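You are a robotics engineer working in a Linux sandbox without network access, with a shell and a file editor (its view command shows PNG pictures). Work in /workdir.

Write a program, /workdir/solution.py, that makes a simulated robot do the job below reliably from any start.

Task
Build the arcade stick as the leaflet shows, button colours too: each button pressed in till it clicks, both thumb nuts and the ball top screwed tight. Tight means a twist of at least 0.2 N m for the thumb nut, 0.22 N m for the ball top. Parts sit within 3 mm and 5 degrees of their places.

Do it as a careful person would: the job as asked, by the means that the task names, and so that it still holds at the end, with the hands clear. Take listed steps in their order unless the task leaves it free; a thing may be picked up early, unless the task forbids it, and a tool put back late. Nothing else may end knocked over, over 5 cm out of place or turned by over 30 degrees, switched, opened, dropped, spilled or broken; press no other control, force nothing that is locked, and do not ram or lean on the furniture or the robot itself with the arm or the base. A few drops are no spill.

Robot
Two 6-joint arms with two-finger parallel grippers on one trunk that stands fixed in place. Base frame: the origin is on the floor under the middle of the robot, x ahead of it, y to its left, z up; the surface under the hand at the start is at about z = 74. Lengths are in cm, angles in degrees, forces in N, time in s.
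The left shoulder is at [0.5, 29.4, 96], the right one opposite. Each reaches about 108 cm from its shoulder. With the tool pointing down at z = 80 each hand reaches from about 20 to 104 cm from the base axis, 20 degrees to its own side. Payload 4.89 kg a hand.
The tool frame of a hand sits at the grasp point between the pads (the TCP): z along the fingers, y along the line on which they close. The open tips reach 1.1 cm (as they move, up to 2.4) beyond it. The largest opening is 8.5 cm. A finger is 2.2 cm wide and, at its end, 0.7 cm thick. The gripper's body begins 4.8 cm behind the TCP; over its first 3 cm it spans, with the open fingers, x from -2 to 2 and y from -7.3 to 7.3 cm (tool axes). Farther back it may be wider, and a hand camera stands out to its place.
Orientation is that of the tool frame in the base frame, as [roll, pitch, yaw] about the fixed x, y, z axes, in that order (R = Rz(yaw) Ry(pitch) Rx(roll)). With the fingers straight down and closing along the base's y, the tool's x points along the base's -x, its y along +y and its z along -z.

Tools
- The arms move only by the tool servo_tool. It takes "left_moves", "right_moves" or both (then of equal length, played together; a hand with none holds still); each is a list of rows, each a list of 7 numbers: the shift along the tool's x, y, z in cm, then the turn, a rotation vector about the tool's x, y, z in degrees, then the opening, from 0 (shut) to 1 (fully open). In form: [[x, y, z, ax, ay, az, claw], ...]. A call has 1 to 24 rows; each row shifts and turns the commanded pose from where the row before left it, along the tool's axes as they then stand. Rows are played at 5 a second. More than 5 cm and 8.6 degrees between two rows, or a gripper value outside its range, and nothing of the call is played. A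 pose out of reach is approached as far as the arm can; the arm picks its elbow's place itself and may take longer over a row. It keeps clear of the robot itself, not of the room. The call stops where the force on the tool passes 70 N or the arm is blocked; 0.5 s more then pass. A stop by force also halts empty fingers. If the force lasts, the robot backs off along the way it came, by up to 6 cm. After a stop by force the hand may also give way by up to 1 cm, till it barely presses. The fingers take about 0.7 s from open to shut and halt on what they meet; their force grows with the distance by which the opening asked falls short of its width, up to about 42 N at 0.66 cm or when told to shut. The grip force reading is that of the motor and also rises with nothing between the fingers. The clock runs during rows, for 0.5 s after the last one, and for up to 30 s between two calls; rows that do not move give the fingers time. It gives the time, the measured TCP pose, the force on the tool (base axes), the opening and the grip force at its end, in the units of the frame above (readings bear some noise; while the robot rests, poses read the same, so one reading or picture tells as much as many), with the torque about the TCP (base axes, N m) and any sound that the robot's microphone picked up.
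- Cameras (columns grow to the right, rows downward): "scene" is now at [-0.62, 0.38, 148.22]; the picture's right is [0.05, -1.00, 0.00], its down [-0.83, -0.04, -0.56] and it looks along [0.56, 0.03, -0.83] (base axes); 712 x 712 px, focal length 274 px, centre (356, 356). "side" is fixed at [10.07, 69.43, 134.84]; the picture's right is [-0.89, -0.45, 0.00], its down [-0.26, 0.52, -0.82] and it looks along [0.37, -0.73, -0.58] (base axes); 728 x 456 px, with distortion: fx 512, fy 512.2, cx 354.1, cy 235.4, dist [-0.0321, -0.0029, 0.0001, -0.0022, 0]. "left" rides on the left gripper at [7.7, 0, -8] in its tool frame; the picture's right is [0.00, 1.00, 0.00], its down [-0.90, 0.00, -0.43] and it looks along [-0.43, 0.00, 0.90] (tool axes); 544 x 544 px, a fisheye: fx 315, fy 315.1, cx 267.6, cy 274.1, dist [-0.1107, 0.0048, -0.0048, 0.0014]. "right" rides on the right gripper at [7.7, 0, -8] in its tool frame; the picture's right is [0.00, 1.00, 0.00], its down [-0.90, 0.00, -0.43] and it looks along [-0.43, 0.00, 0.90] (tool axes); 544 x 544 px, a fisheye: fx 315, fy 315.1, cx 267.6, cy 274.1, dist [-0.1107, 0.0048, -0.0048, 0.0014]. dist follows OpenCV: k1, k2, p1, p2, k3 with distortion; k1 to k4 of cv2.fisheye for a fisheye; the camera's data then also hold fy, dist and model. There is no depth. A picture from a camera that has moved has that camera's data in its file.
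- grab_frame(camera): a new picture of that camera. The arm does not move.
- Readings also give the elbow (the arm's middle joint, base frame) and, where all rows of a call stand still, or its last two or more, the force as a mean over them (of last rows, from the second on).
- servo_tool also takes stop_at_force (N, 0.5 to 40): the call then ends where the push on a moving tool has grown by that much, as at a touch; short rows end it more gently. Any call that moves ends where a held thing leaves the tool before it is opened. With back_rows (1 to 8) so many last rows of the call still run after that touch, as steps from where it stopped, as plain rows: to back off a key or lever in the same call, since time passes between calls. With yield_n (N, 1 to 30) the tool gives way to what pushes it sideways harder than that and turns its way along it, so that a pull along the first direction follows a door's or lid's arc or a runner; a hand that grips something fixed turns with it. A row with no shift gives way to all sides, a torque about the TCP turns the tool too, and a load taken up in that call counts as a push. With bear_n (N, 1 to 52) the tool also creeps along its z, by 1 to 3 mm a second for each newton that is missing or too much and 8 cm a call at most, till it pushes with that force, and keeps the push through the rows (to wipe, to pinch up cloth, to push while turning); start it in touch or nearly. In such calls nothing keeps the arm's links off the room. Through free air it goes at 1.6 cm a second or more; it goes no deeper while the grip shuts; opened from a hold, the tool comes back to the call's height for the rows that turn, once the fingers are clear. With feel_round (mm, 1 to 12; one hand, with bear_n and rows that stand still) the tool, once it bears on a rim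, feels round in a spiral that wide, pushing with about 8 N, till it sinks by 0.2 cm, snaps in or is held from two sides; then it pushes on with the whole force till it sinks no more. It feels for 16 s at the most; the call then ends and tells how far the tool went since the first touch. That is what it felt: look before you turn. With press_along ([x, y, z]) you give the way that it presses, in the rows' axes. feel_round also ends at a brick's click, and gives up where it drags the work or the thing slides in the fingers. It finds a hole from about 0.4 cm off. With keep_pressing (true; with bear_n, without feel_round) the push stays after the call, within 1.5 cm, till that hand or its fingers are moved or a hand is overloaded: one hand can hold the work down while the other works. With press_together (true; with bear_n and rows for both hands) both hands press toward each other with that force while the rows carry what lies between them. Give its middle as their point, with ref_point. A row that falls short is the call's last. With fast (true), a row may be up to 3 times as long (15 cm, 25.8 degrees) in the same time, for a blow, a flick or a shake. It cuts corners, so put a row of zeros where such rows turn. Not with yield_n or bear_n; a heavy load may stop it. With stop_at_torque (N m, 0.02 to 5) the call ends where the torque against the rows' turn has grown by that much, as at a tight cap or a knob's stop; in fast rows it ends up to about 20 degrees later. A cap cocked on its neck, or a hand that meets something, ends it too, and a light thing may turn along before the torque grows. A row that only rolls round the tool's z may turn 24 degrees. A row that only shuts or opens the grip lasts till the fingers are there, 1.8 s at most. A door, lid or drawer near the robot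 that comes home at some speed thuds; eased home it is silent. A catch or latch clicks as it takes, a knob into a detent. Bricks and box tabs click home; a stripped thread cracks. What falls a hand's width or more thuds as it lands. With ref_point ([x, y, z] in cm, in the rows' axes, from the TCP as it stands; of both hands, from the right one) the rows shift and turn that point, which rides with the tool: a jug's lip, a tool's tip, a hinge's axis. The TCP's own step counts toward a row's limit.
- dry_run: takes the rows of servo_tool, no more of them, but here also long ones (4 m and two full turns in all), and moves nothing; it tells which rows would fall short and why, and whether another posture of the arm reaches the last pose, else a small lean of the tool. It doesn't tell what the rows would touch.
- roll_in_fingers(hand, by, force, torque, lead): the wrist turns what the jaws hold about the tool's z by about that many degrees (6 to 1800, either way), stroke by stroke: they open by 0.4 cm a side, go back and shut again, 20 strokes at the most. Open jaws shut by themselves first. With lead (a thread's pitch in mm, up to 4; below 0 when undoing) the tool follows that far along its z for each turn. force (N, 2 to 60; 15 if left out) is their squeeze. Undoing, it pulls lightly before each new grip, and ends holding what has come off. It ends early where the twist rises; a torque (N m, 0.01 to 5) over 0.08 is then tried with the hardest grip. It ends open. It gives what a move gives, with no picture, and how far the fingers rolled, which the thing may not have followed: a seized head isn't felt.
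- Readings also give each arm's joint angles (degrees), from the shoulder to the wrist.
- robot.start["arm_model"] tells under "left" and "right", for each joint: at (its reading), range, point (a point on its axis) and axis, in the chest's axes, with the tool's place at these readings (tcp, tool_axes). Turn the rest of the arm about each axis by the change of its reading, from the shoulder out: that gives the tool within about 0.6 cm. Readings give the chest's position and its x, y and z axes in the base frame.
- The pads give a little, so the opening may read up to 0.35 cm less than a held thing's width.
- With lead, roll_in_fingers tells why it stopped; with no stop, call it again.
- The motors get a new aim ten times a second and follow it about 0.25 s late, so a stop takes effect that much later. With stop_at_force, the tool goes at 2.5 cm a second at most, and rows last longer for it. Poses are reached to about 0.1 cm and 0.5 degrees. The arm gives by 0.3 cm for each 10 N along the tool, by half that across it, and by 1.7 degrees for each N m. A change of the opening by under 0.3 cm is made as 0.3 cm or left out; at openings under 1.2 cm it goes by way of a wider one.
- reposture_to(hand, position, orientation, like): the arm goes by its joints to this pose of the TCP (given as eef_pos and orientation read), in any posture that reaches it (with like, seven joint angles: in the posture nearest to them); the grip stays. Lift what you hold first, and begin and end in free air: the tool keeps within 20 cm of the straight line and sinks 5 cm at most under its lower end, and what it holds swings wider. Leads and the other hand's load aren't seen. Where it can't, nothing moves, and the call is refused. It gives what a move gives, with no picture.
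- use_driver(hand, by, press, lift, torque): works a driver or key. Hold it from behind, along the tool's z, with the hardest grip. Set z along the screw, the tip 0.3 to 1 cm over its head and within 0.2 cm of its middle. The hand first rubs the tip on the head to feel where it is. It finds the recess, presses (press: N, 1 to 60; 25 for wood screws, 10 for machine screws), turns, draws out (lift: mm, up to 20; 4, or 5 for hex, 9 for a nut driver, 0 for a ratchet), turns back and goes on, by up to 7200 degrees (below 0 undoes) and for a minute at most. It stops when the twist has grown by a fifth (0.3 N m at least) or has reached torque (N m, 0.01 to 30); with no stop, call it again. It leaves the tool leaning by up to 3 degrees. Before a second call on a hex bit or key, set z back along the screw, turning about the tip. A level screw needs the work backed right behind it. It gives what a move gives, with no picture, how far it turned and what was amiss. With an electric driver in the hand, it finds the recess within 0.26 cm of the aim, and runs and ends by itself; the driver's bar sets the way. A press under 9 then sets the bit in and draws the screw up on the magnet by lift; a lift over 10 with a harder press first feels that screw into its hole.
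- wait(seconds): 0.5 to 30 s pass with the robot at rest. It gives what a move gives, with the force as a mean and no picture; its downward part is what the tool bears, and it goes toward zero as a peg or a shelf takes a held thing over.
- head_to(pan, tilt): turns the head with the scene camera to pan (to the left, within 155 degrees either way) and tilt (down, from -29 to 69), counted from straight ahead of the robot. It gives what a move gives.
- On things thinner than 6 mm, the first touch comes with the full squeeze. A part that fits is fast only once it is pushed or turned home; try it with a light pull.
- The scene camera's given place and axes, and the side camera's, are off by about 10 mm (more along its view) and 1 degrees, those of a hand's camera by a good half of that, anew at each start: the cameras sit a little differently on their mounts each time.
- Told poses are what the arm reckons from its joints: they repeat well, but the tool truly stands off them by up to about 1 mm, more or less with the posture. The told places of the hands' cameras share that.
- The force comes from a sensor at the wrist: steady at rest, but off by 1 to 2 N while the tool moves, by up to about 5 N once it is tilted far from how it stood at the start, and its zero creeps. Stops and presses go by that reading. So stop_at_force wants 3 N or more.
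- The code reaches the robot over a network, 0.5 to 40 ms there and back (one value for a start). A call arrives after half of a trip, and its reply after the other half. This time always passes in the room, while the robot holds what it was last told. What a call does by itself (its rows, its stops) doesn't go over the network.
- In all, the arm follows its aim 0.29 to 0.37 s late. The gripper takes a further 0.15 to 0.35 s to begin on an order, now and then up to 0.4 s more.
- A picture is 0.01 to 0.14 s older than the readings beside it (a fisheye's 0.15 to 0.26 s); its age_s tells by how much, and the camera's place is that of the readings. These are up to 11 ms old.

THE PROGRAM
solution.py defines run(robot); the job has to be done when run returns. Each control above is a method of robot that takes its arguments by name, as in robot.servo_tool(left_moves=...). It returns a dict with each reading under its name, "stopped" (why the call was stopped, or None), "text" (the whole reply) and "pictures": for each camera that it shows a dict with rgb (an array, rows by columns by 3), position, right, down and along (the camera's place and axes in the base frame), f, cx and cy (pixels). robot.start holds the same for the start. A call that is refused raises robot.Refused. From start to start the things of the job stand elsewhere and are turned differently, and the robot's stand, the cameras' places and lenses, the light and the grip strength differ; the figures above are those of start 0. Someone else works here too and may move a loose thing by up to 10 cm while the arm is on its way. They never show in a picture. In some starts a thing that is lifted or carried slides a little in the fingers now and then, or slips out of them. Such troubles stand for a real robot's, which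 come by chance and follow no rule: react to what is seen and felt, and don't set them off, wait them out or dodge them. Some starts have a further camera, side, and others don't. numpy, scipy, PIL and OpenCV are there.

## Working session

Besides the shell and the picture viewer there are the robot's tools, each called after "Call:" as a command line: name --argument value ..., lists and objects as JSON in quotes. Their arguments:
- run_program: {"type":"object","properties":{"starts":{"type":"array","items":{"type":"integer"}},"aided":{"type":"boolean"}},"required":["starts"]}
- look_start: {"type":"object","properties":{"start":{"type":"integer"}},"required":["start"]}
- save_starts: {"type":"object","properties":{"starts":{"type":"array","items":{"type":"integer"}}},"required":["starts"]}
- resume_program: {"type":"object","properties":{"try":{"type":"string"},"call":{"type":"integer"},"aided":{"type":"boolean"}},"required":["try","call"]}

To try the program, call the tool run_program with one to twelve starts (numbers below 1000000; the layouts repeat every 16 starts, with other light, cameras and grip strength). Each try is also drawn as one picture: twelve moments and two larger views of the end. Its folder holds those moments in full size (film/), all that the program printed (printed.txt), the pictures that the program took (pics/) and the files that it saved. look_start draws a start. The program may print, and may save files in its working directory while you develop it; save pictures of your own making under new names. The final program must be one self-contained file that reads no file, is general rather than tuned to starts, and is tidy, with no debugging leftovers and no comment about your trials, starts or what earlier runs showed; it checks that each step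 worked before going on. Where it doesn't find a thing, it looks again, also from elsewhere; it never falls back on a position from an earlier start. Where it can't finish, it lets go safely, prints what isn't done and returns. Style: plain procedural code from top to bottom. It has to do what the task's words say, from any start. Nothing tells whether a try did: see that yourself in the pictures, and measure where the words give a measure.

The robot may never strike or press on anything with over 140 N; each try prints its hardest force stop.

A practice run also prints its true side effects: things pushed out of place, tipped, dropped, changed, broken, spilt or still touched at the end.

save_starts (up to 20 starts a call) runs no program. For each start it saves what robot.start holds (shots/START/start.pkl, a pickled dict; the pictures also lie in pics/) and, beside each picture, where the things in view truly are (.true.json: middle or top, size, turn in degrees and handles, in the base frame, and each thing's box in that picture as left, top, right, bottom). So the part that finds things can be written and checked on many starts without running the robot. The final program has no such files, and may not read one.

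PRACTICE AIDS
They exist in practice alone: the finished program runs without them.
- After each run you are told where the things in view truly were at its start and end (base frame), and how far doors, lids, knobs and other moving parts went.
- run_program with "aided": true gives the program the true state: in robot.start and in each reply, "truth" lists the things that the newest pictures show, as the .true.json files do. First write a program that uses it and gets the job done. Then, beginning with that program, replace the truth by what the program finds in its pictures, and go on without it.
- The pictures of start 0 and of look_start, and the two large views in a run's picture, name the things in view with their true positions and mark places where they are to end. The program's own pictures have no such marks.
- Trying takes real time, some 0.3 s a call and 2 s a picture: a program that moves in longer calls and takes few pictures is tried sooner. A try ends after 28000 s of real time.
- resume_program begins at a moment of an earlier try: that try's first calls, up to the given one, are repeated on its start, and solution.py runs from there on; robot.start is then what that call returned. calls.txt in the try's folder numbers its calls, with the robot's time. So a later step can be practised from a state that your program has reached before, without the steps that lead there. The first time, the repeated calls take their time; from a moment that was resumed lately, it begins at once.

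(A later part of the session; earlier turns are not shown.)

View /workdir/tmp/m0.png

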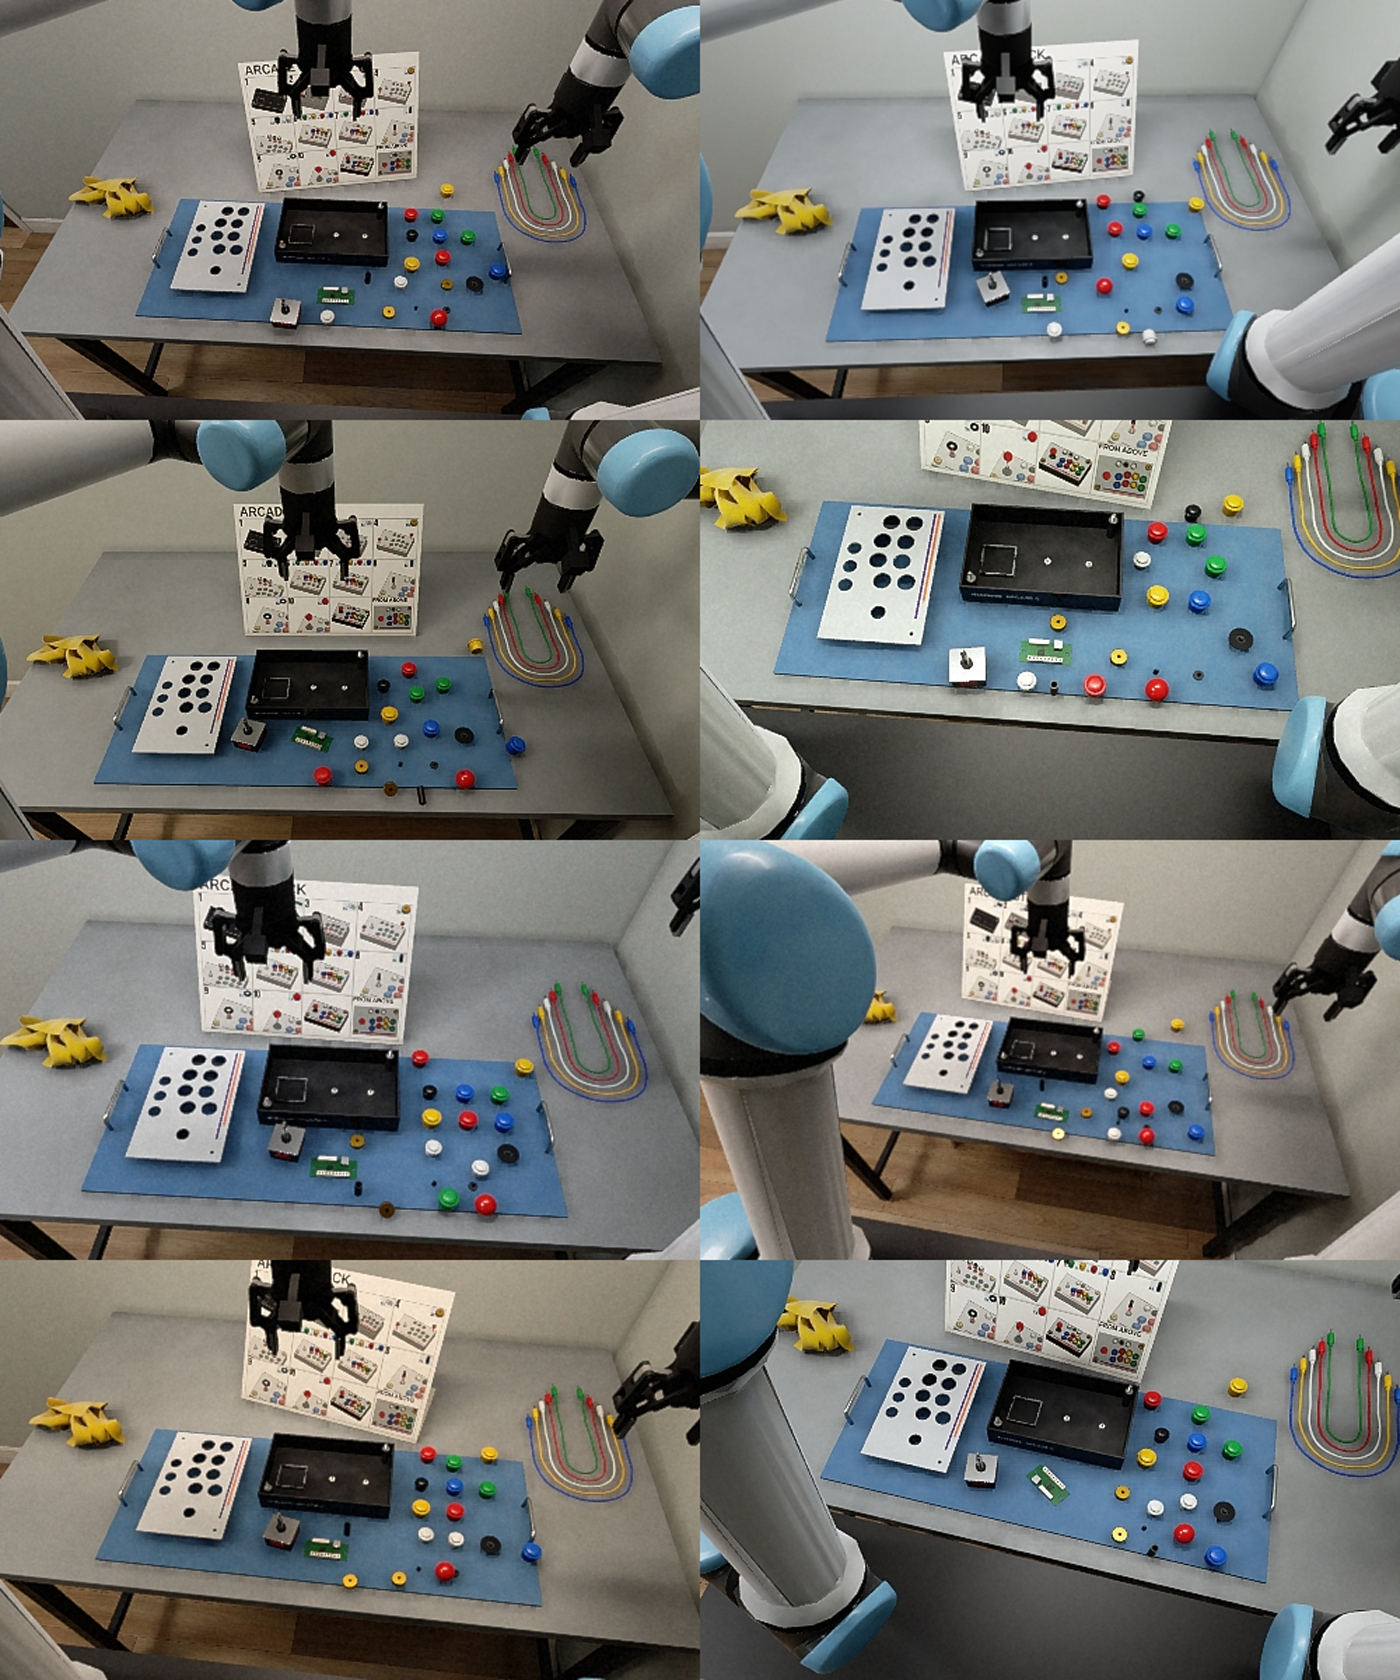

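View /workdir/tmp/m1.png

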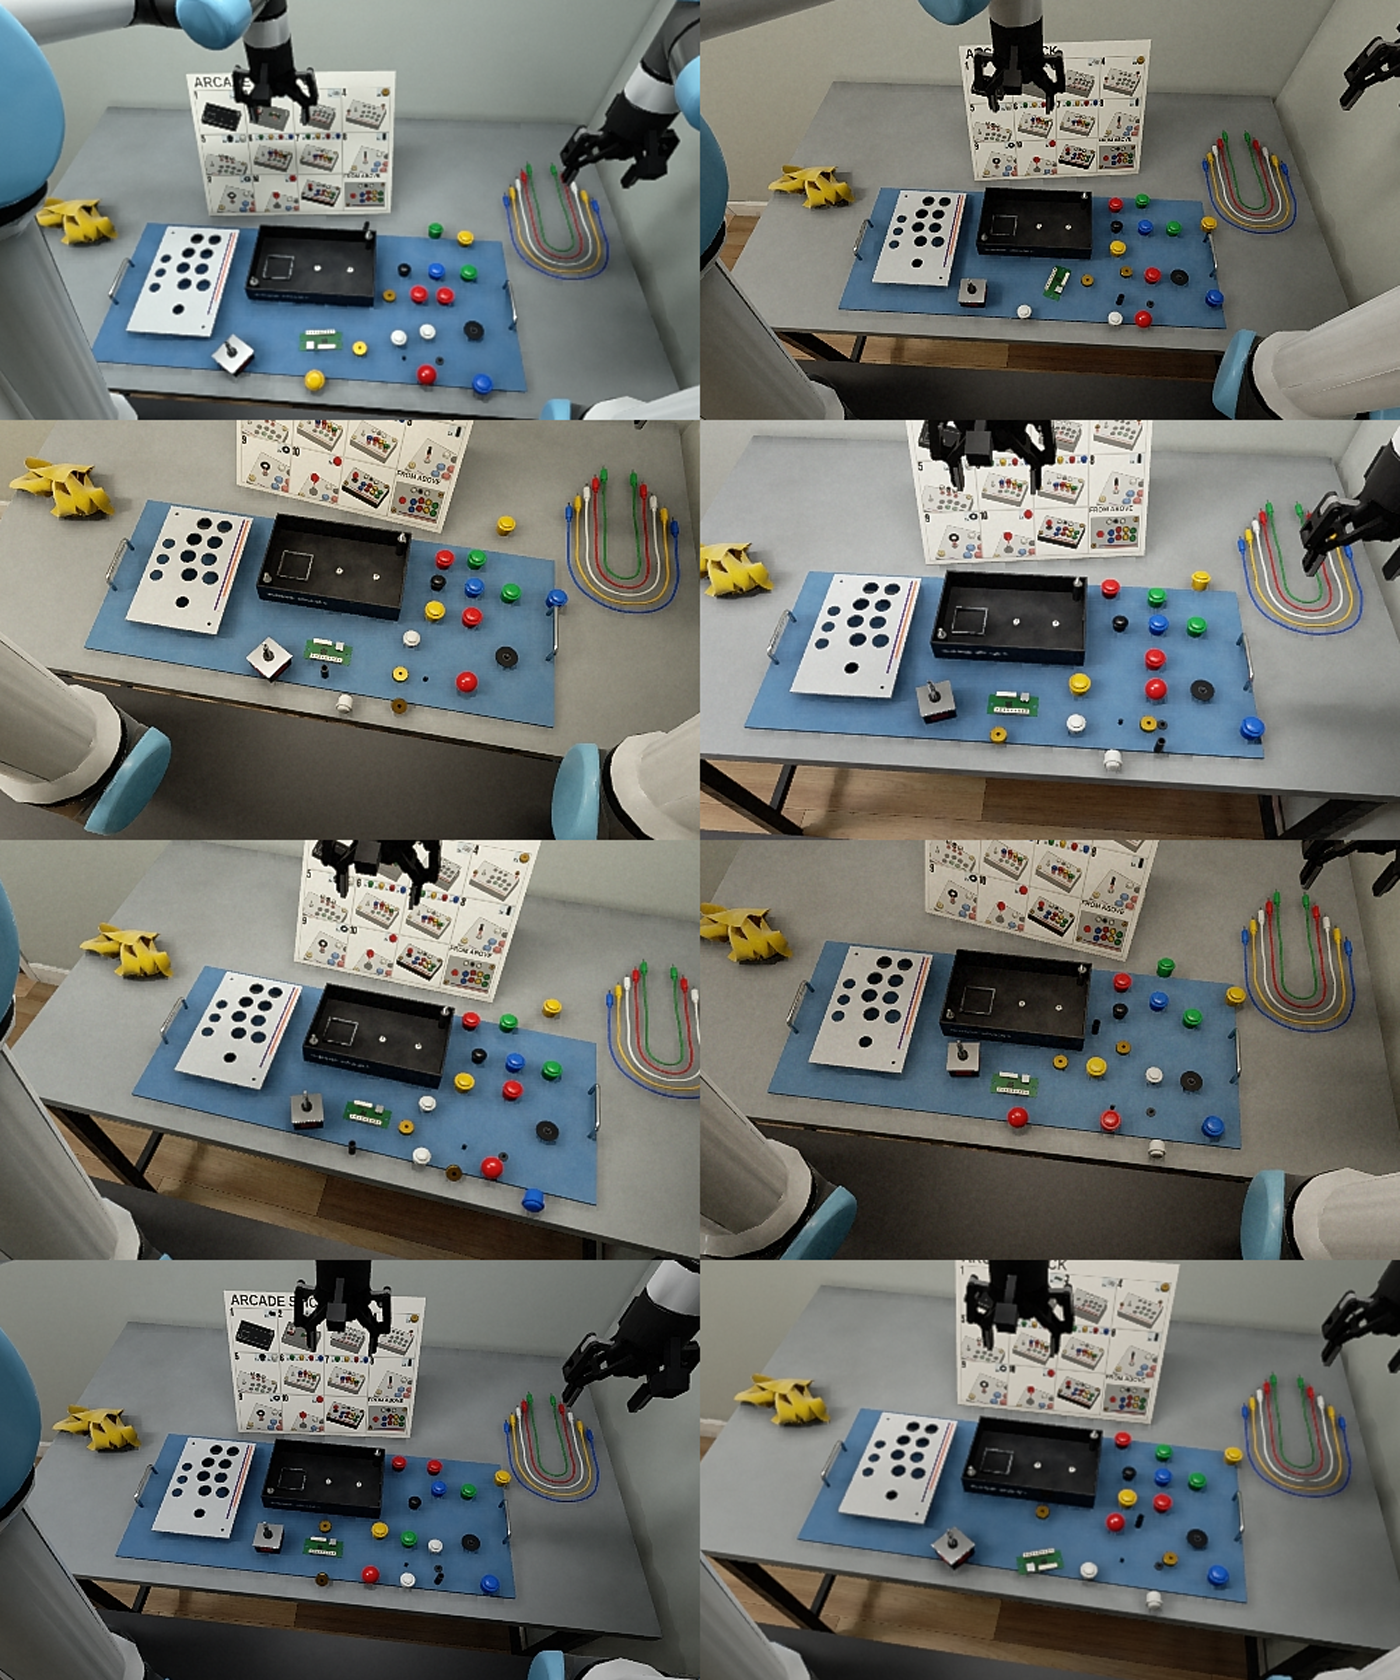

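```bash
cd /workdir; cat > tmp/tr.py <<'E'
import json,glob,collections
T=collections.defaultdict(list)
for s in range(16):
    seen={}
    for f in glob.glob(f'shots/{s}/pics/*.true.json'):
        for t in json.load(open(f))['things']:
            seen[(t['name'],tuple(t['centre']))]=t
    for k,t in seen.items(): T[t['name']].append((s,t))
for n,l in T.items():
    print(n,l[0][1]['size'],[k for k in l[0][1] if k not in('name','centre','size','yaw','tilt','foot_top_z','box')])
    print('   ','; '.join(f"{s}:{t['centre']} y{t['yaw']:.0f}"+(f" t{t['tilt']}" if t['tilt'] else '') for s,t in l))
E
python3 tmp/tr.py
```

```text
encoder board [8.0, 3.6, 1.2] []
    0:[40.0, 3.5, 75.2] y-90; 1:[35.0, -1.5, 75.2] y-90; 2:[43.5, 9.0, 75.2] y-110; 3:[30.0, 3.5, 75.2] y-90; 4:[40.0, 3.5, 75.2] y-90; 5:[48.0, 7.0, 75.2] y-93; 6:[40.0, 8.5, 75.2] y-90; 7:[32.1, 9.7, 75.2] y56; 8:[30.3, 7.1, 75.2] y96; 9:[37.0, -0.4, 75.2] y160; 10:[30.0, 8.5, 75.2] y-90; 11:[40.0, 8.5, 75.2] y-90; 12:[40.0, 8.5, 75.2] y-90; 13:[30.0, 8.5, 75.2] y-90; 14:[35.0, 8.5, 75.2] y-90; 15:[35.5, 5.7, 75.2] y109
lever unit [5.3, 5.3, 8.1] []
    0:[34.6, 13.3, 78.6] y-5; 1:[37.8, 8.1, 78.6] y-157; 2:[43.3, 21.3, 78.6] y75; 3:[25.9, 14.8, 78.6] y-172; 4:[43.5, 11.8, 78.6] y-9; 5:[50.0, 19.5, 78.6] y-90; 6:[41.8, 16.9, 78.6] y79; 7:[31.0, 21.5, 78.6] y99; 8:[25.6, 22.2, 78.6] y-33; 9:[32.7, 16.9, 78.6] y-89; 10:[26.1, 17.5, 78.6] y-31; 11:[38.8, 20.2, 78.6] y20; 12:[37.0, 18.3, 78.6] y-69; 13:[32.9, 17.5, 78.6] y-173; 14:[35.0, 19.5, 78.6] y-90; 15:[35.0, 20.8, 78.6] y-35
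top panel [25.0, 16.0, 0.4] []
    0:[51.5, 30.5, 76.6] y0; 1:[46.5, 25.5, 76.6] y0; 2:[51.5, 35.5, 76.6] y0; 3:[41.5, 30.5, 76.6] y0; 4:[51.5, 30.5, 76.6] y0; 5:[61.5, 35.5, 76.6] y0; 6:[51.5, 35.5, 76.6] y0; 7:[41.5, 35.5, 76.6] y0; 8:[41.5, 35.5, 76.6] y0; 9:[46.5, 30.5, 76.6] y0; 10:[41.5, 35.5, 76.6] y0; 11:[51.5, 35.5, 76.6] y0; 12:[51.5, 35.5, 76.6] y0; 13:[41.5, 35.5, 76.6] y0; 14:[46.5, 35.5, 76.6] y0; 15:[51.5, 35.5, 76.6] y0
shaft sleeve [1.3, 1.2, 3.2] []
    0:[44.1, -3.2, 76.2] y37; 1:[39.4, -2.4, 76.2] y143; 2:[31.9, -12.0, 74.6] y-86 t90; 3:[23.7, 1.8, 76.2] y135; 4:[35.7, -0.8, 76.2] y-177; 5:[54.7, 10.4, 76.2] y63; 6:[44.1, 5.1, 76.2] y72; 7:[23.8, -10.4, 76.2] y-65; 8:[58.2, -0.1, 74.6] y-100 t90; 9:[33.0, -13.5, 76.2] y-90; 10:[25.8, 8.2, 76.2] y-32; 11:[33.8, -14.1, 76.2] y132; 12:[32.8, 9.4, 75.6] y115; 13:[42.5, -4.4, 76.2] y-175; 14:[30.2, -14.8, 76.2] y129; 15:[45.8, -11.0, 76.2] y8
dust washer [3.8, 3.6, 0.2] []
    0:[44.2, -26.5, 75.7] y-90; 1:[39.2, -31.5, 75.7] y-90; 2:[44.2, -21.5, 75.7] y-90; 3:[34.2, -26.5, 75.7] y-90; 4:[44.2, -26.5, 75.7] y-90; 5:[54.2, -21.5, 75.7] y-90; 6:[44.2, -21.5, 75.7] y-90; 7:[34.2, -21.5, 75.7] y-90; 8:[34.2, -21.5, 75.7] y-90; 9:[39.2, -26.5, 75.7] y-90; 10:[34.2, -21.5, 75.7] y-90; 11:[44.2, -21.5, 75.7] y-90; 12:[44.2, -21.5, 75.7] y-90; 13:[34.2, -21.5, 75.7] y-90; 14:[39.2, -21.5, 75.7] y-90; 15:[44.2, -21.5, 75.7] y-90
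thumb nut [2.6, 2.5, 1.4] []
    0:[43.8, -20.5, 75.3] y-55; 0:[36.4, -7.7, 75.3] y-123; 1:[40.5, -5.9, 75.3] y93; 1:[29.0, -17.1, 75.3] y99; 2:[32.9, -6.3, 75.0] y36 t38; 2:[37.0, -1.0, 75.3] y-90; 3:[29.7, -7.7, 75.3] y-89; 3:[34.9, 1.9, 75.3] y10; 4:[45.1, -0.3, 75.3] y-160; 4:[32.9, -5.5, 75.0] y-67 t37; 5:[49.1, -1.0, 75.3] y57; 5:[42.6, 4.5, 74.8] y-88 t7; 6:[33.8, 3.5, 75.3] y-33; 6:[35.3, -5.0, 75.3] y-118; 7:[33.4, -3.6, 75.3] y71; 7:[25.5, -4.5, 75.3] y43; 8:[40.5, -5.6, 75.3] y-41; 8:[29.0, -0.3, 75.3] y-161; 9:[40.0, -15.2, 75.3] y-106; 9:[37.4, -6.8, 75.3] y-134; 10:[22.6, -4.7, 74.9] y-149 t25; 10:[27.8, -4.2, 75.3] y-123; 11:[37.6, -12.7, 75.3] y174; 11:[34.2, 10.1, 75.3] y127; 12:[33.0, -7.5, 75.0] y164 t40; 12:[38.8, 1.5, 75.3] y175; 13:[35.0, 1.1, 75.3] y-110; 13:[39.3, -9.6, 75.3] y-81; 14:[39.5, 8.7, 75.3] y-7; 14:[28.0, 7.8, 75.1] y56 t43; 15:[39.3, -16.8, 75.3] y131; 15:[45.4, 6.8, 75.3] y-178
ball top [3.5, 3.5, 3.4] []
    0:[35.3, -17.8, 76.3] y-64; 1:[38.0, -14.5, 76.3] y12; 2:[34.4, -20.1, 76.3] y-110 t152; 3:[24.6, -13.4, 76.3] y-144; 4:[34.0, -21.3, 76.3] y-63; 5:[44.7, -14.8, 76.3] y122; 6:[37.3, -12.9, 76.3] y-171; 7:[28.0, -15.0, 76.6] y-90; 8:[24.7, -12.3, 76.3] y135; 9:[28.9, -17.9, 76.3] y-25; 10:[28.0, -15.0, 76.6] y-90; 11:[43.5, -14.0, 76.3] y80; 12:[34.8, -13.1, 76.3] y-109; 13:[23.7, 6.9, 76.3] y-14; 14:[29.5, -1.5, 76.3] y68; 15:[44.8, -6.7, 76.3] y-101
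blue arcade button [3.4, 3.4, 2.8] []
    0:[56.6, -20.0, 76.0] y-90; 0:[47.3, -31.7, 76.0] y79; 1:[51.6, -25.0, 76.0] y-90; 1:[33.3, -30.0, 76.0] y-145; 2:[45.4, -15.0, 76.0] y88; 2:[41.9, -31.2, 75.7] y172 t17; 3:[40.1, -20.1, 76.0] y-9; 3:[28.3, -29.6, 76.0] y6; 4:[56.6, -20.0, 76.0] y-90; 4:[50.4, -26.5, 76.0] y-90; 5:[66.6, -15.0, 76.0] y-90; 5:[47.7, -25.5, 76.0] y140; 6:[56.6, -15.0, 76.0] y-90; 6:[43.1, -28.6, 76.0] y-67; 7:[46.6, -15.0, 76.0] y-90; 7:[25.4, -20.7, 76.0] y-118; 8:[46.6, -15.0, 76.0] y-90; 8:[23.7, -21.8, 76.0] y103; 9:[51.6, -20.0, 76.0] y-90; 9:[34.4, -32.9, 76.0] y-67; 10:[46.6, -15.0, 76.0] y-90; 10:[46.9, -29.6, 76.0] y13; 11:[56.6, -15.0, 76.0] y-90; 11:[37.6, -28.2, 76.0] y172; 12:[56.6, -15.0, 76.0] y-90; 12:[31.2, -20.0, 75.6] y-96 t82; 13:[49.5, -15.4, 76.0] y-60; 13:[26.1, -24.8, 76.0] y-131; 14:[51.6, -15.0, 76.0] y-90; 14:[30.2, -24.5, 76.0] y125; 15:[56.6, -15.0, 76.0] y-90; 15:[37.0, -24.7, 76.0] y152
red arcade button [3.4, 3.4, 2.8] []
    0:[62.8, -13.5, 76.0] y-90; 0:[50.4, -20.0, 76.0] y-90; 1:[60.6, -16.9, 76.0] y-117; 1:[52.5, -18.6, 76.0] y-100; 2:[60.9, -11.7, 76.0] y163; 2:[34.7, 6.2, 76.0] y-167; 3:[52.8, -13.5, 76.0] y-90; 3:[24.5, -4.2, 76.0] y-89; 4:[64.8, -12.0, 76.0] y148; 4:[50.4, -20.0, 76.0] y-90; 5:[70.1, -5.9, 76.0] y-178; 5:[52.1, -14.6, 76.0] y103; 6:[64.5, -9.7, 76.0] y-173; 6:[50.4, -15.0, 76.0] y-90; 7:[53.8, -5.6, 76.0] y5; 7:[40.4, -15.0, 76.0] y-90; 8:[40.8, -11.3, 76.0] y101; 8:[40.8, -16.4, 76.0] y-176; 9:[57.8, -13.5, 76.0] y-90; 9:[39.0, -20.6, 76.0] y-27; 10:[51.7, -9.2, 76.0] y-47; 10:[40.4, -15.0, 76.0] y-90; 11:[64.3, -6.8, 76.0] y131; 11:[49.3, -14.1, 76.0] y138; 12:[64.3, -6.0, 76.0] y156; 12:[50.4, -15.0, 76.0] y-90; 13:[52.8, -8.5, 76.0] y-90; 13:[25.0, -8.1, 76.0] y-8; 14:[57.6, -6.0, 76.0]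 y2; 14:[57.5, -14.1, 76.0] y12; 15:[64.8, -6.7, 76.0] y38; 15:[50.4, -15.0, 76.0] y-90
yellow arcade button [3.4, 3.4, 2.8] []
    0:[72.2, -23.4, 75.4] y-12; 0:[48.1, -12.9, 76.0] y-173; 1:[59.1, -38.5, 76.0] y44; 1:[43.8, -20.6, 76.0] y-163; 2:[68.8, -28.0, 75.6] y-125 t82; 2:[48.6, -6.8, 76.0] y-95; 3:[60.0, -26.7, 75.4] y11; 3:[40.4, -13.5, 76.0] y-90; 4:[63.7, -32.2, 76.0] y-14; 4:[50.4, -13.5, 76.0] y-90; 5:[82.2, -22.5, 75.4] y136; 5:[60.4, -8.5, 76.0] y-90; 6:[65.9, -22.4, 76.0] y86; 6:[50.4, -8.5, 76.0] y-90; 7:[61.5, -21.4, 75.4] y149; 7:[40.9, -6.5, 76.0] y-154; 8:[55.4, -21.6, 76.0] y145; 8:[22.5, 7.2, 75.8] y95 t19; 9:[53.3, -34.7, 76.0] y-90; 9:[45.4, -13.5, 76.0] y-90; 10:[62.2, -20.1, 75.4] y-180; 10:[40.4, -8.5, 76.0] y-90; 11:[67.6, -23.3, 75.7] y-154 t18; 11:[43.6, -1.9, 76.0] y-112; 12:[72.3, -21.0, 75.4] y-122; 12:[49.8, -6.6, 76.0] y-99; 13:[52.4, -29.4, 76.0] y147; 13:[34.4, -5.1, 76.0] y176; 14:[56.2, -29.3, 76.0] y-26; 14:[39.4, -2.7, 76.0] y-34; 15:[64.1, -28.7, 76.0] y-98; 15:[50.4, -8.5, 76.0] y-90
green arcade button [3.4, 3.4, 2.8] []
    0:[56.6, -26.5, 76.0] y-90; 0:[62.8, -20.0, 76.0] y-90; 1:[51.6, -31.5, 76.0] y-90; 1:[57.8, -25.0, 76.0] y-90; 2:[56.6, -18.8, 76.0] y-15; 2:[54.0, -12.8, 76.0] y-117; 3:[46.9, -23.0, 76.0] y-130; 3:[52.8, -20.0, 76.0] y-90; 4:[56.6, -26.5, 76.0] y-90; 4:[34.7, -15.4, 76.0] y162; 5:[66.6, -21.5, 76.0] y-90; 5:[76.1, -12.0, 76.0] y103; 6:[56.6, -21.5, 76.0] y-90; 6:[62.8, -15.0, 76.0] y-90; 7:[46.6, -21.5, 76.0] y-90; 7:[52.8, -15.0, 76.0] y-90; 8:[46.6, -21.5, 76.0] y-90; 8:[57.5, -15.4, 75.8] y165 t19; 9:[51.6, -26.5, 76.0] y-90; 9:[59.4, -19.9, 76.0] y-3; 10:[46.6, -21.5, 76.0] y-90; 10:[52.8, -15.0, 76.0] y-90; 11:[56.6, -21.5, 76.0] y-90; 11:[62.8, -15.0, 76.0] y-90; 12:[56.6, -21.5, 76.0] y-90; 12:[65.7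, -13.0, 76.0] y60; 13:[46.6, -21.5, 76.0] y-90; 13:[57.7, -16.6, 75.7] y1 t17; 14:[51.6, -21.5, 76.0] y-90; 14:[38.2, -8.7, 76.0] y85; 15:[56.6, -21.5, 76.0] y-90; 15:[62.8, -15.0, 76.0] y-90
```

```bash
cd /workdir; cat > lib0.py <<'E'
import numpy as np, cv2, pickle
from scipy.spatial.transform import Rotation as Rot
DOWN=np.diag([-1.,1,-1])
S={}
def rz(a): return Rot.from_euler('z',a,degrees=True).as_matrix()
def ry(a): return Rot.from_euler('y',a,degrees=True).as_matrix()
def rx(a): return Rot.from_euler('x',a,degrees=True).as_matrix()
def pose(h):
    r=S['r']
    return np.array(r[h+'_eef_pos'],float),Rot.from_euler('xyz',r[h+'_orientation'],degrees=True).as_matrix()
def rows_to(p0,R0,p1,R1,claw,step=4.5,ang=8):
    rv=Rot.from_matrix(R0.T@R1).as_rotvec(degrees=True)
    n=max(1,int(np.ceil(max(np.linalg.norm(p1-p0)/step,np.linalg.norm(rv)/ang))))
    rows=[];R=R0
    for i in range(n):
        rows.append([*map(float,R.T@(p1-p0)/n),*map(float,rv/n),claw])
        R=R@Rot.from_rotvec(rv/n,degrees=True).as_matrix()
    return rows
def move(robot,h,p,R,claw=1,step=4.5,ang=8,**k):
    p0,R0=pose(h)
    rows=rows_to(p0,R0,np.array(p,float),R,claw,step,ang)
    for i in range(0,len(rows),24):
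        r=robot.servo_tool(**{h+'_moves':rows[i:i+24]},**k); S['r']=r
        if r['stopped']: print('stopped',r['stopped']); break
    return r
def snap(robot,cam,name):
    r=robot.grab_frame(camera=cam)
    pic=r['pictures'][cam]
    pickle.dump(pic,open(name+'.pkl','wb'))
    cv2.imwrite(name+'.png',pic['rgb'][...,::-1])
    return pic
E
cat > sol_body.py <<'E'
def run(robot):
    S['r']=robot.start
    r=move(robot,'left',[62,12,104],ry(-30)@DOWN)
    print(r['text'], list(r.keys()), list(r['pictures']))
    r=robot.grab_frame(camera='left'); print(r['text'], list(r.keys()))
    snap(robot,'left','L0')
    i=1
    for y,x,z in [(18,72,96),(8,72,96),(-2,72,96),(-2,69,89),(8,69,89),(18,69,89),(18,66,84),(8,66,84),(-2,66,84)]:
        r=move(robot,'left',[x-3,y,z],ry(-30)@DOWN,stop_at_force=5) if 0 else move(robot,'left',[x-3,y,z+2],ry(-30)@DOWN)
        print(r['left_eef_pos'],r['left_orientation'],r['left_contact_force'],r['t'])
        snap(robot,'left','L%d'%i); i+=1
E
cat lib0.py sol_body.py > solution.py
```

```text
(no output)
```

Call:
run_program --starts '[0]' --aided true

```text
start 0: the program ran to its end; ended at 13 s after 21 calls; force stops 0; side effects: none; picture: runs/002_start0/film.png
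truly, at the start (base frame, cm): encoder board middle [40.0, 3.5, 75.2], turned -90.0 degrees; lever unit middle [34.6, 13.3, 78.6], turned -5.0 degrees; top panel middle [51.5, 30.5, 76.6], turned 0.0 degrees; shaft sleeve middle [44.1, -3.2, 76.2], turned 37.0 degrees; dust washer middle [44.2, -26.5, 75.7], turned -90.0 degrees; thumb nut middle [43.8, -20.5, 75.3], turned -55.0 degrees; thumb nut middle [36.4, -7.7, 75.3], turned -123.0 degrees; ball top middle [35.3, -17.8, 76.3], turned -64.0 degrees; blue arcade button middle [56.6, -20.0, 76.0], turned -90.0 degrees; blue arcade button middle [47.3, -31.7, 76.0], turned 79.0 degrees; red arcade button middle [62.8, -13.5, 76.0], turned -90.0 degrees; red arcade button middle [50.4, -20.0, 76.0], turned -90.0 degrees; yellow arcade button middle [72.2, -23.4, 75.4], turned -12.0 degrees; yellow arcade button middle [48.1, -12.9, 76.0], turned -173.0 degrees; green arcade button middle [56.6, -26.5, 76.0], turned -90.0 degrees; green arcade button middle [62.8, -20.0, 76.0], turned -90.0 degrees
truly, at the end (base frame, cm): encoder board middle [40.0, 3.5, 75.2], turned -90.0 degrees; lever unit middle [34.6, 13.3, 78.6], turned -5.0 degrees; top panel middle [51.5, 30.5, 76.6], turned 0.0 degrees; shaft sleeve middle [44.1, -3.2, 76.2], turned 37.0 degrees; dust washer middle [44.2, -26.5, 75.7], turned -90.0 degrees; thumb nut middle [43.8, -20.5, 75.3], turned -55.0 degrees; thumb nut middle [36.4, -7.7, 75.3], turned -123.0 degrees; ball top middle [35.3, -17.8, 76.3], turned -64.0 degrees; blue arcade button middle [56.6, -20.0, 76.0], turned -90.0 degrees; blue arcade button middle [47.3, -31.7, 76.0], turned 79.0 degrees; red arcade button middle [62.8, -13.5, 76.0], turned -90.0 degrees; red arcade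 button middle [50.4, -20.0, 76.0], turned -90.0 degrees; yellow arcade button middle [72.2, -23.4, 75.4], turned -12.0 degrees; yellow arcade button middle [48.1, -12.9, 76.0], turned -173.0 degrees; green arcade button middle [56.6, -26.5, 76.0], turned -90.0 degrees; green arcade button middle [62.8, -20.0, 76.0], turned -90.0 degrees
t: 1.5
left_eef_pos: [62.06, 12.05, 104.07]
left_orientation: [-179.8, 29.8, -180.0]
left_contact_force: [-1.2, -0.3, 0.0]
left_torque: [0.0, -0.14, 0.05]
left_finger_gap: 8.51
left_finger_force: 0.0
left_joint angles: [19.5, 10.3, 0.0, 106.2, 145.0, 99.3, 17.1]
left_elbow: [12.91, 38.81, 137.81]
right_eef_pos: [52.66, -31.96, 103.67]
right_orientation: [-179.9, 0.2, -179.8]
right_contact_force: [0.2, -0.1, 0.1]
right_torque: [0.01, 0.02, 0.0]
right_finger_gap: 8.51
right_finger_force: 0.1
right_joint angles: [-4.1, -2.7, 0.0, 108.4, 106.0, 90.1, -4.2]
right_elbow: [3.99, -41.2, 138.5]
left joints allow a turn about the tool's z of: [190.0, -150.0]
chest position: [0.0, 0.0, 95.99]
chest axes: [[1.0, 0.0001, 0.0], [-0.0001, 1.0, 0.0001], [0.0, -0.0001, 1.0]]
head pan, tilt: [2.7, 55.7] ['stopped', 'text', 't', 'left_eef_pos', 'left_orientation', 'left_contact_force', 'left_torque', 'left_finger_gap', 'left_finger_force', 'left_joint angles', 'left_elbow', 'right_eef_pos', 'right_orientation', 'right_contact_force', 'right_torque', 'right_finger_gap', 'right_finger_force', 'right_joint angles', 'right_elbow', "left joints allow a turn about the tool's z of", 'chest position', 'chest axes', 'head pan, tilt', 'truth', 'pictures'] []
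taken ['stopped', 'text', 'taken', 'truth', 'pictures']
[68.96, 17.98, 98.03] [-179.9, 30.0, 179.9] [-1.5, -0.7, 0.2] 2.9
[69.04, 8.01, 97.86] [179.8, 30.0, -180.0] [-0.7, -0.4, 0.1] 4.1
[69.01, -2.04, 98.09] [179.7, 30.0, -180.0] [-0.6, 0.1, 0.8] 5.4
[65.98, -2.0, 90.93] [-179.6, 30.5, -179.7] [-0.8, -0.8, 0.1] 6.5
[66.05, 7.98, 91.0] [179.9, 29.8, 179.9] [-0.7, -1.1, 0.0] 7.8
[66.01, 18.03, 91.04] [-180.0, 29.9, 179.9] [-0.6, -0.6, 0.1] 9.1
[63.0, 18.01, 85.93] [179.8, 29.9, 179.9] [-0.8, -0.6, 0.4] 10.2
[63.04, 7.99, 86.08] [-179.8, 30.2, -179.8] [-0.9, -0.9, 0.2] 11.5
[62.97, -2.08, 85.99] [179.6, 30.1, 179.9] [-0.9, -1.0, 0.0] 12.8
```

```bash
cd /workdir; ls -R runs | head -80; cat runs/002_start0/calls.txt | cut -c1-200; python3 -c "
import cv2,numpy as np
ims=[cv2.imread(f'runs/002_start0/L{i}.png')[::-1,::-1] for i in range(1,10)]
cv2.imwrite('tmp/a.png',np.vstack([np.hstack(ims[i*3:i*3+3]) for i in range(3)]))
"
```

```text
runs:
002_start0

runs/002_start0:
L0.pkl
L0.png
L1.pkl
L1.png
L2.pkl
L2.png
L3.pkl
L3.png
L4.pkl
L4.png
L5.pkl
L5.png
L6.pkl
L6.png
L7.pkl
L7.png
L8.pkl
L8.png
L9.pkl
L9.png
calls.txt
film
film.png
pics
printed.txt
solution.py

runs/002_start0/film:
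00_0s.png
01_0s.png
02_5s.png
03_5s.png
04_5s.png
05_5s.png
06_11s.png
07_11s.png
08_11s.png
09_11s.png
10_13s.png
11_13s.png

runs/002_start0/pics:
000_left.json
000_left.png
000_right.json
000_right.png
000_scene.json
000_scene.png
000_side.json
000_side.png
002_left.json
002_left.png
003_left.json
003_left.png
005_left.json
005_left.png
007_left.json
007_left.png
010_left.json
010_left.png
012_left.json
012_left.png
014_left.json
014_left.png
016_left.json
016_left.png
018_left.json
018_left.png
021_left.json
021_left.png
023_left.json
023_left.png
1 1.5 s servo_tool
2 1.5 s grab_frame
3 1.6 s grab_frame
4 2.9 s servo_tool
5 2.9 s grab_frame
6 4.1 s servo_tool
7 4.2 s grab_frame
8 5.4 s servo_tool
9 5.5 s grab_frame
10 6.5 s servo_tool
11 6.6 s grab_frame
12 7.8 s servo_tool
13 7.8 s grab_frame
14 9.1 s servo_tool
15 9.1 s grab_frame
16 10.2 s servo_tool
17 10.2 s grab_frame
18 11.5 s servo_tool
19 11.5 s grab_frame
20 12.8 s servo_tool
21 12.8 s grab_frame
```

View /workdir/tmp/a.png

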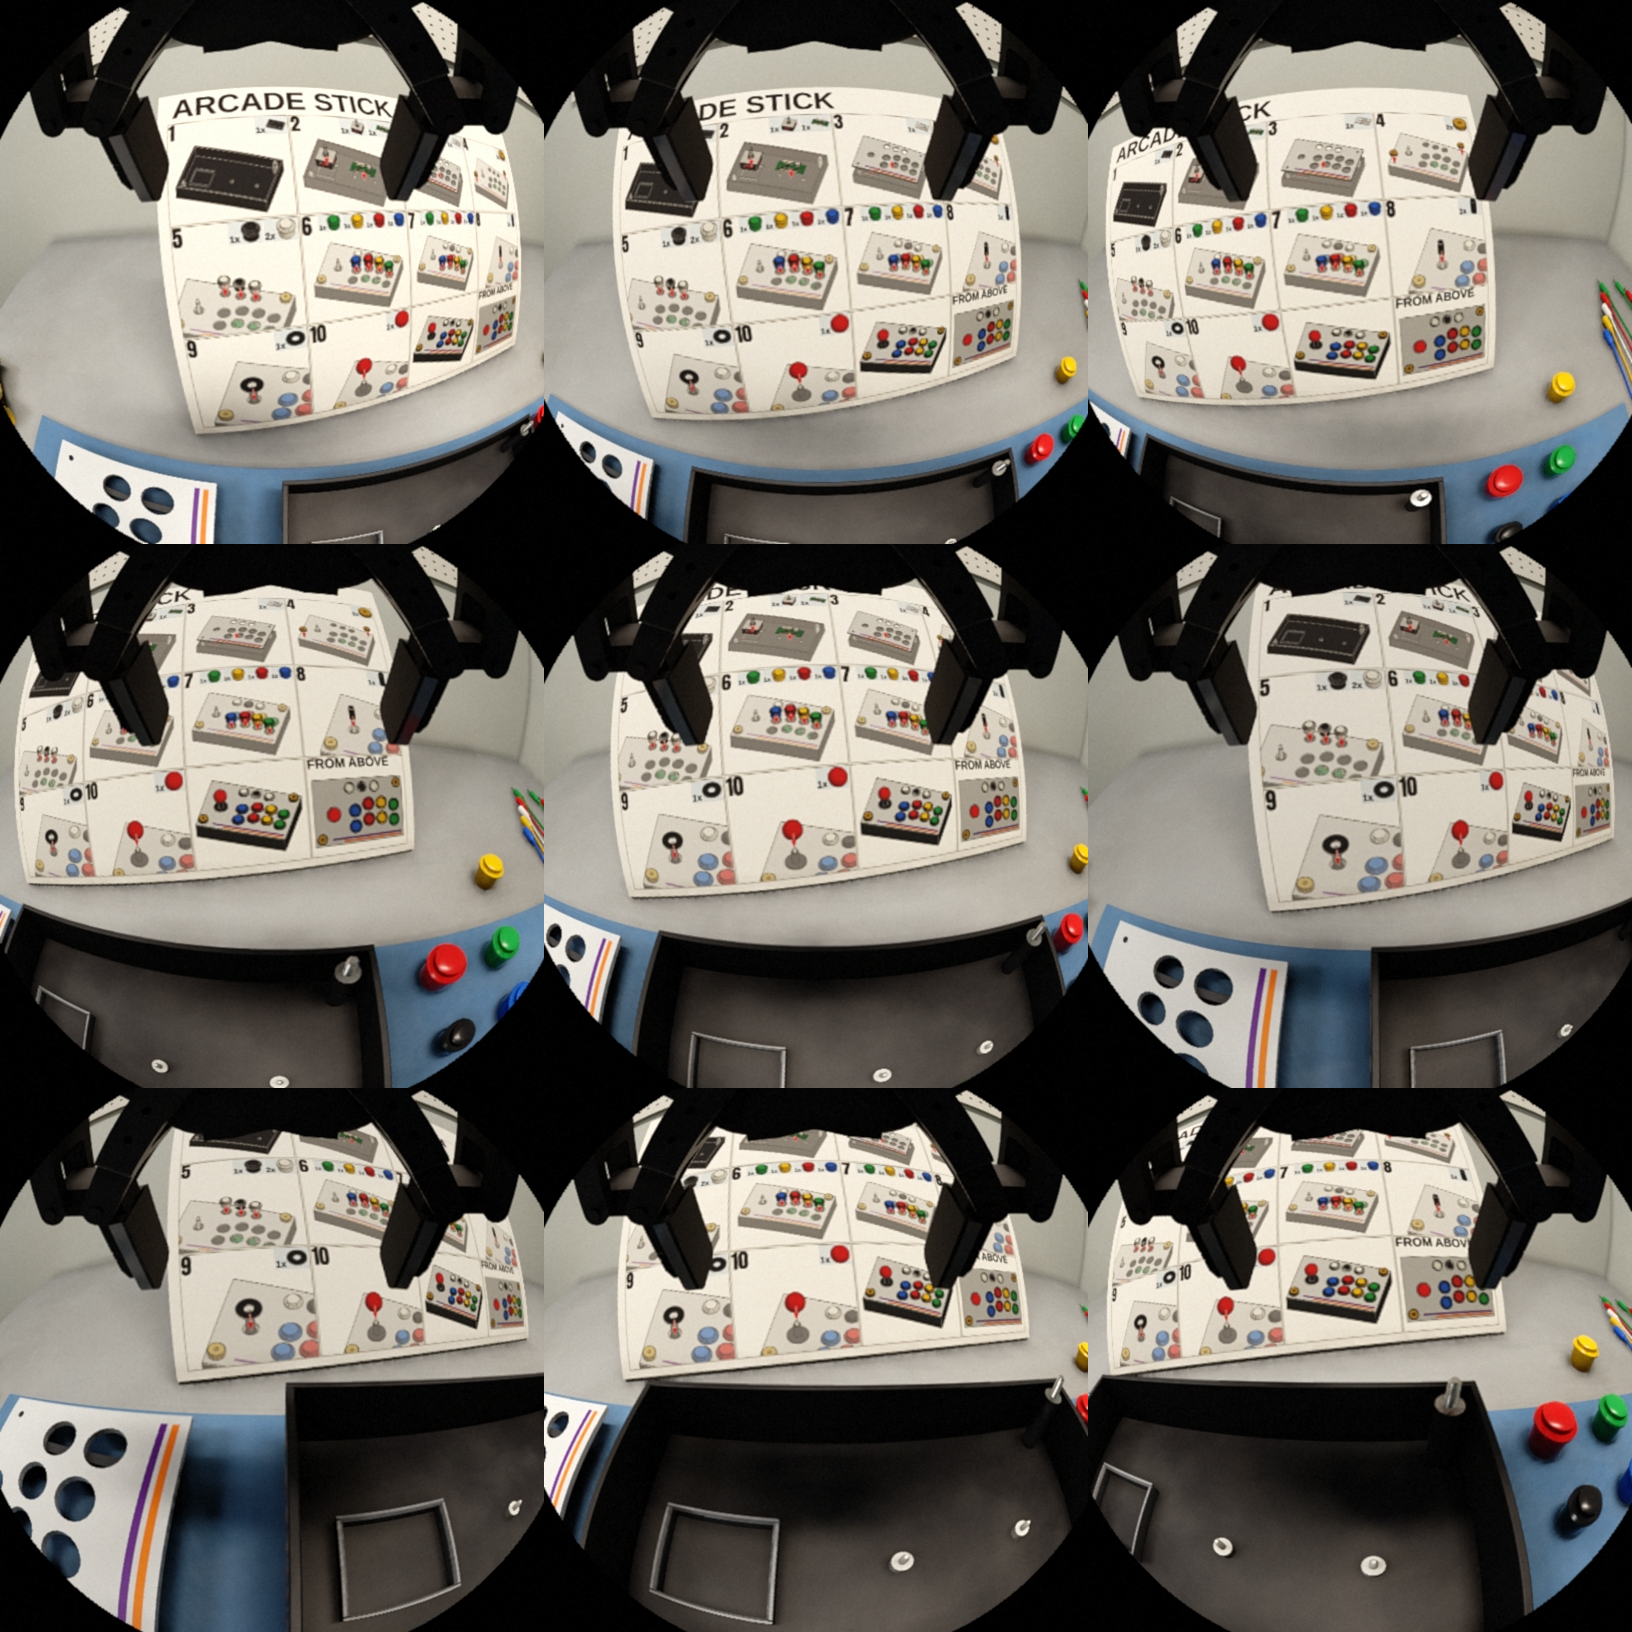

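```bash
cd /workdir; cat > camlib.py <<'E'
import numpy as np, cv2, pickle, json
def axes(pic): return np.array([pic['right'],pic['down'],pic['along']],float)
def project(pic,P):
    P=np.asarray(P,float); q=(P-np.array(pic['position']))@axes(pic).T
    x,y,z=q[...,0],q[...,1],q[...,2]
    f=pic['f'];fy=pic.get('fy',f)
    if pic.get('model')=='fisheye':
        r=np.hypot(x,y)+1e-12; th=np.arctan2(r,z); k=pic['dist']; t2=th*th
        d=th*(1+t2*(k[0]+t2*(k[1]+t2*(k[2]+t2*k[3]))))/r
        d=np.where(th>1.3,1e3,d)
        u,v=x*d,y*d
    else:
        u,v=x/z,y/z
        if 'dist' in pic:
            k1,k2,p1,p2,k3=pic['dist']; r2=u*u+v*v; g=1+r2*(k1+r2*(k2+r2*k3))
            u,v=u*g+2*p1*u*v+p2*(r2+2*u*u),v*g+p1*(r2+2*v*v)+2*p2*u*v
    return np.stack([pic['cx']+f*u,pic['cy']+fy*v],-1)
def rays(pic,uv):
    uv=np.asarray(uv,float); f=pic['f'];fy=pic.get('fy',f)
    u=(uv[...,0]-pic['cx'])/f; v=(uv[...,1]-pic['cy'])/fy
    if pic.get('model')=='fisheye':
        d=np.hypot(u,v)+1e-12; th=d.copy(); k=pic['dist']
        for _ in range(25):
            t2=th*th; th=d/(1+t2*(k[0]+t2*(k[1]+t2*(k[2]+t2*k[3]))))
        q=np.stack([u/d*np.sin(th),v/d*np.sin(th),np.cos(th)],-1)
    else:
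        q=np.stack([u,v,np.ones_like(u)],-1); q/=np.linalg.norm(q,axis=-1,keepdims=True)
    return q@axes(pic)
def on_z(pic,uv,z):
    d=rays(pic,uv); c=np.array(pic['position'])
    return c+d*((z-c[2])/d[...,2])[...,None]
def tri(obs):
    A=np.zeros((3,3));b=np.zeros(3)
    for pic,uv in obs:
        d=rays(pic,uv);M=np.eye(3)-np.outer(d,d);A+=M;b+=M@np.array(pic['position'])
    return np.linalg.solve(A,b)
def plane_view(pic,O,U,V,w,h,res):
    a,b=np.meshgrid(np.arange(w)*res,np.arange(h)*res)
    P=np.array(O)+a[...,None]*np.array(U)+b[...,None]*np.array(V)
    m=project(pic,P).astype(np.float32)
    return cv2.remap(pic['rgb'],m[...,0],m[...,1],cv2.INTER_CUBIC)
def top(pic,cx,cy,z,hx,hy,res):
    return plane_view(pic,[cx+hx,cy+hy,z],[0,-1,0],[-1,0,0],int(2*hy/res),int(2*hx/res),res)
def load(n): return pickle.load(open(n,'rb'))
def save(n,im): cv2.imwrite(n,np.ascontiguousarray(im[...,::-1]) if im.ndim==3 else im)
E
python3 -c "
from camlib import *
L=[load(f'runs/002_start0/L{i}.pkl') for i in range(10)]
def px(i,x,y):
    j=i-1; return (L[i],[543-(x-544*(j%3)),543-(y-544*(j//3))])
print(tri([px(1,197,434),px(2,654,419),px(3,1138,397),px(6,1273,911),px(7,178,1382)]))
print(tri([px(2,1015,357),px(3,1493,368),px(4,413,850),px(9,1504,1332)]))
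print(tri([px(1,158,98),px(3,1110,150)]))
print(tri([px(3,1468,96)]+[px(1,497,115)]))
print(tri([px(1,401,319),px(2,839,323),px(3,1270,321),px(4,174,780)]))
print(tri([px(1,398,220),px(2,833,218),px(3,1260,219),px(4,174,680)]))
"

```

```text
[69.88038045 25.1842566  74.68497465]
[ 77.13097458 -15.95505141  75.07886885]
[ 83.85351603  27.88254218 100.93068695]
[ 93.27727938 -13.67930963 102.37915212]
[77.66873308  6.41237609 82.26412457]
[82.04320046  7.02119034 90.09969283]
```

```bash
cd /workdir; cat > sol_body.py <<'E'
def run(robot):
    S['r']=robot.start
    A=np.array([69.9,25.2,74.7]);U=np.array([7.25,-41.1,0]);U/=np.linalg.norm(U)
    V=np.array([14.,2.7,26.2]);V-=U*(U@V);V/=np.linalg.norm(V);N=np.cross(U,V)
    if N[0]>0:N=-N
    yaw=np.degrees(np.arctan2(-N[1],-N[0]))
    i=0
    for u,v,pit in [(5,22,34),(15,22,34),(26,22,34),(36,22,34),(36,13,34),(26,13,34),(15,13,34),(5,13,34),(5,5,20),(15,5,20),(26,5,20),(36,5,20)]:
        R=rz(yaw)@ry(-pit)@DOWN
        al=R@np.array([-.43,0,.9])
        cam=A+U*u+V*v-al*(15 if pit>30 else 16)
        p=cam-R@np.array([7.7,0,-8])
        r=move(robot,'left',p,R)
        print(r['left_eef_pos'],r['left_orientation'],r['left_contact_force'],r['t'])
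        snap(robot,'left','L%d'%i); i+=1
    move(robot,'left',[55,5,95],DOWN)
    for j,p in enumerate([[57,6,84],[52,30,86],[40,13,88],[42,3.5,80]]):
        move(robot,'left',[p[0],p[1],92],DOWN)
        move(robot,'left',p,DOWN); snap(robot,'left','P%d'%j)
        move(robot,'left',[p[0],p[1],92],DOWN)
    move(robot,'left',[50,30,100],DOWN)
    for j,p in enumerate([[45,-24,82],[37,-13,82],[46,-8,82],[58,-17,82]]):
        move(robot,'right',p,DOWN); snap(robot,'right','Q%d'%j)
E
cat lib0.py sol_body.py > solution.py
```

```text
(no output)
```

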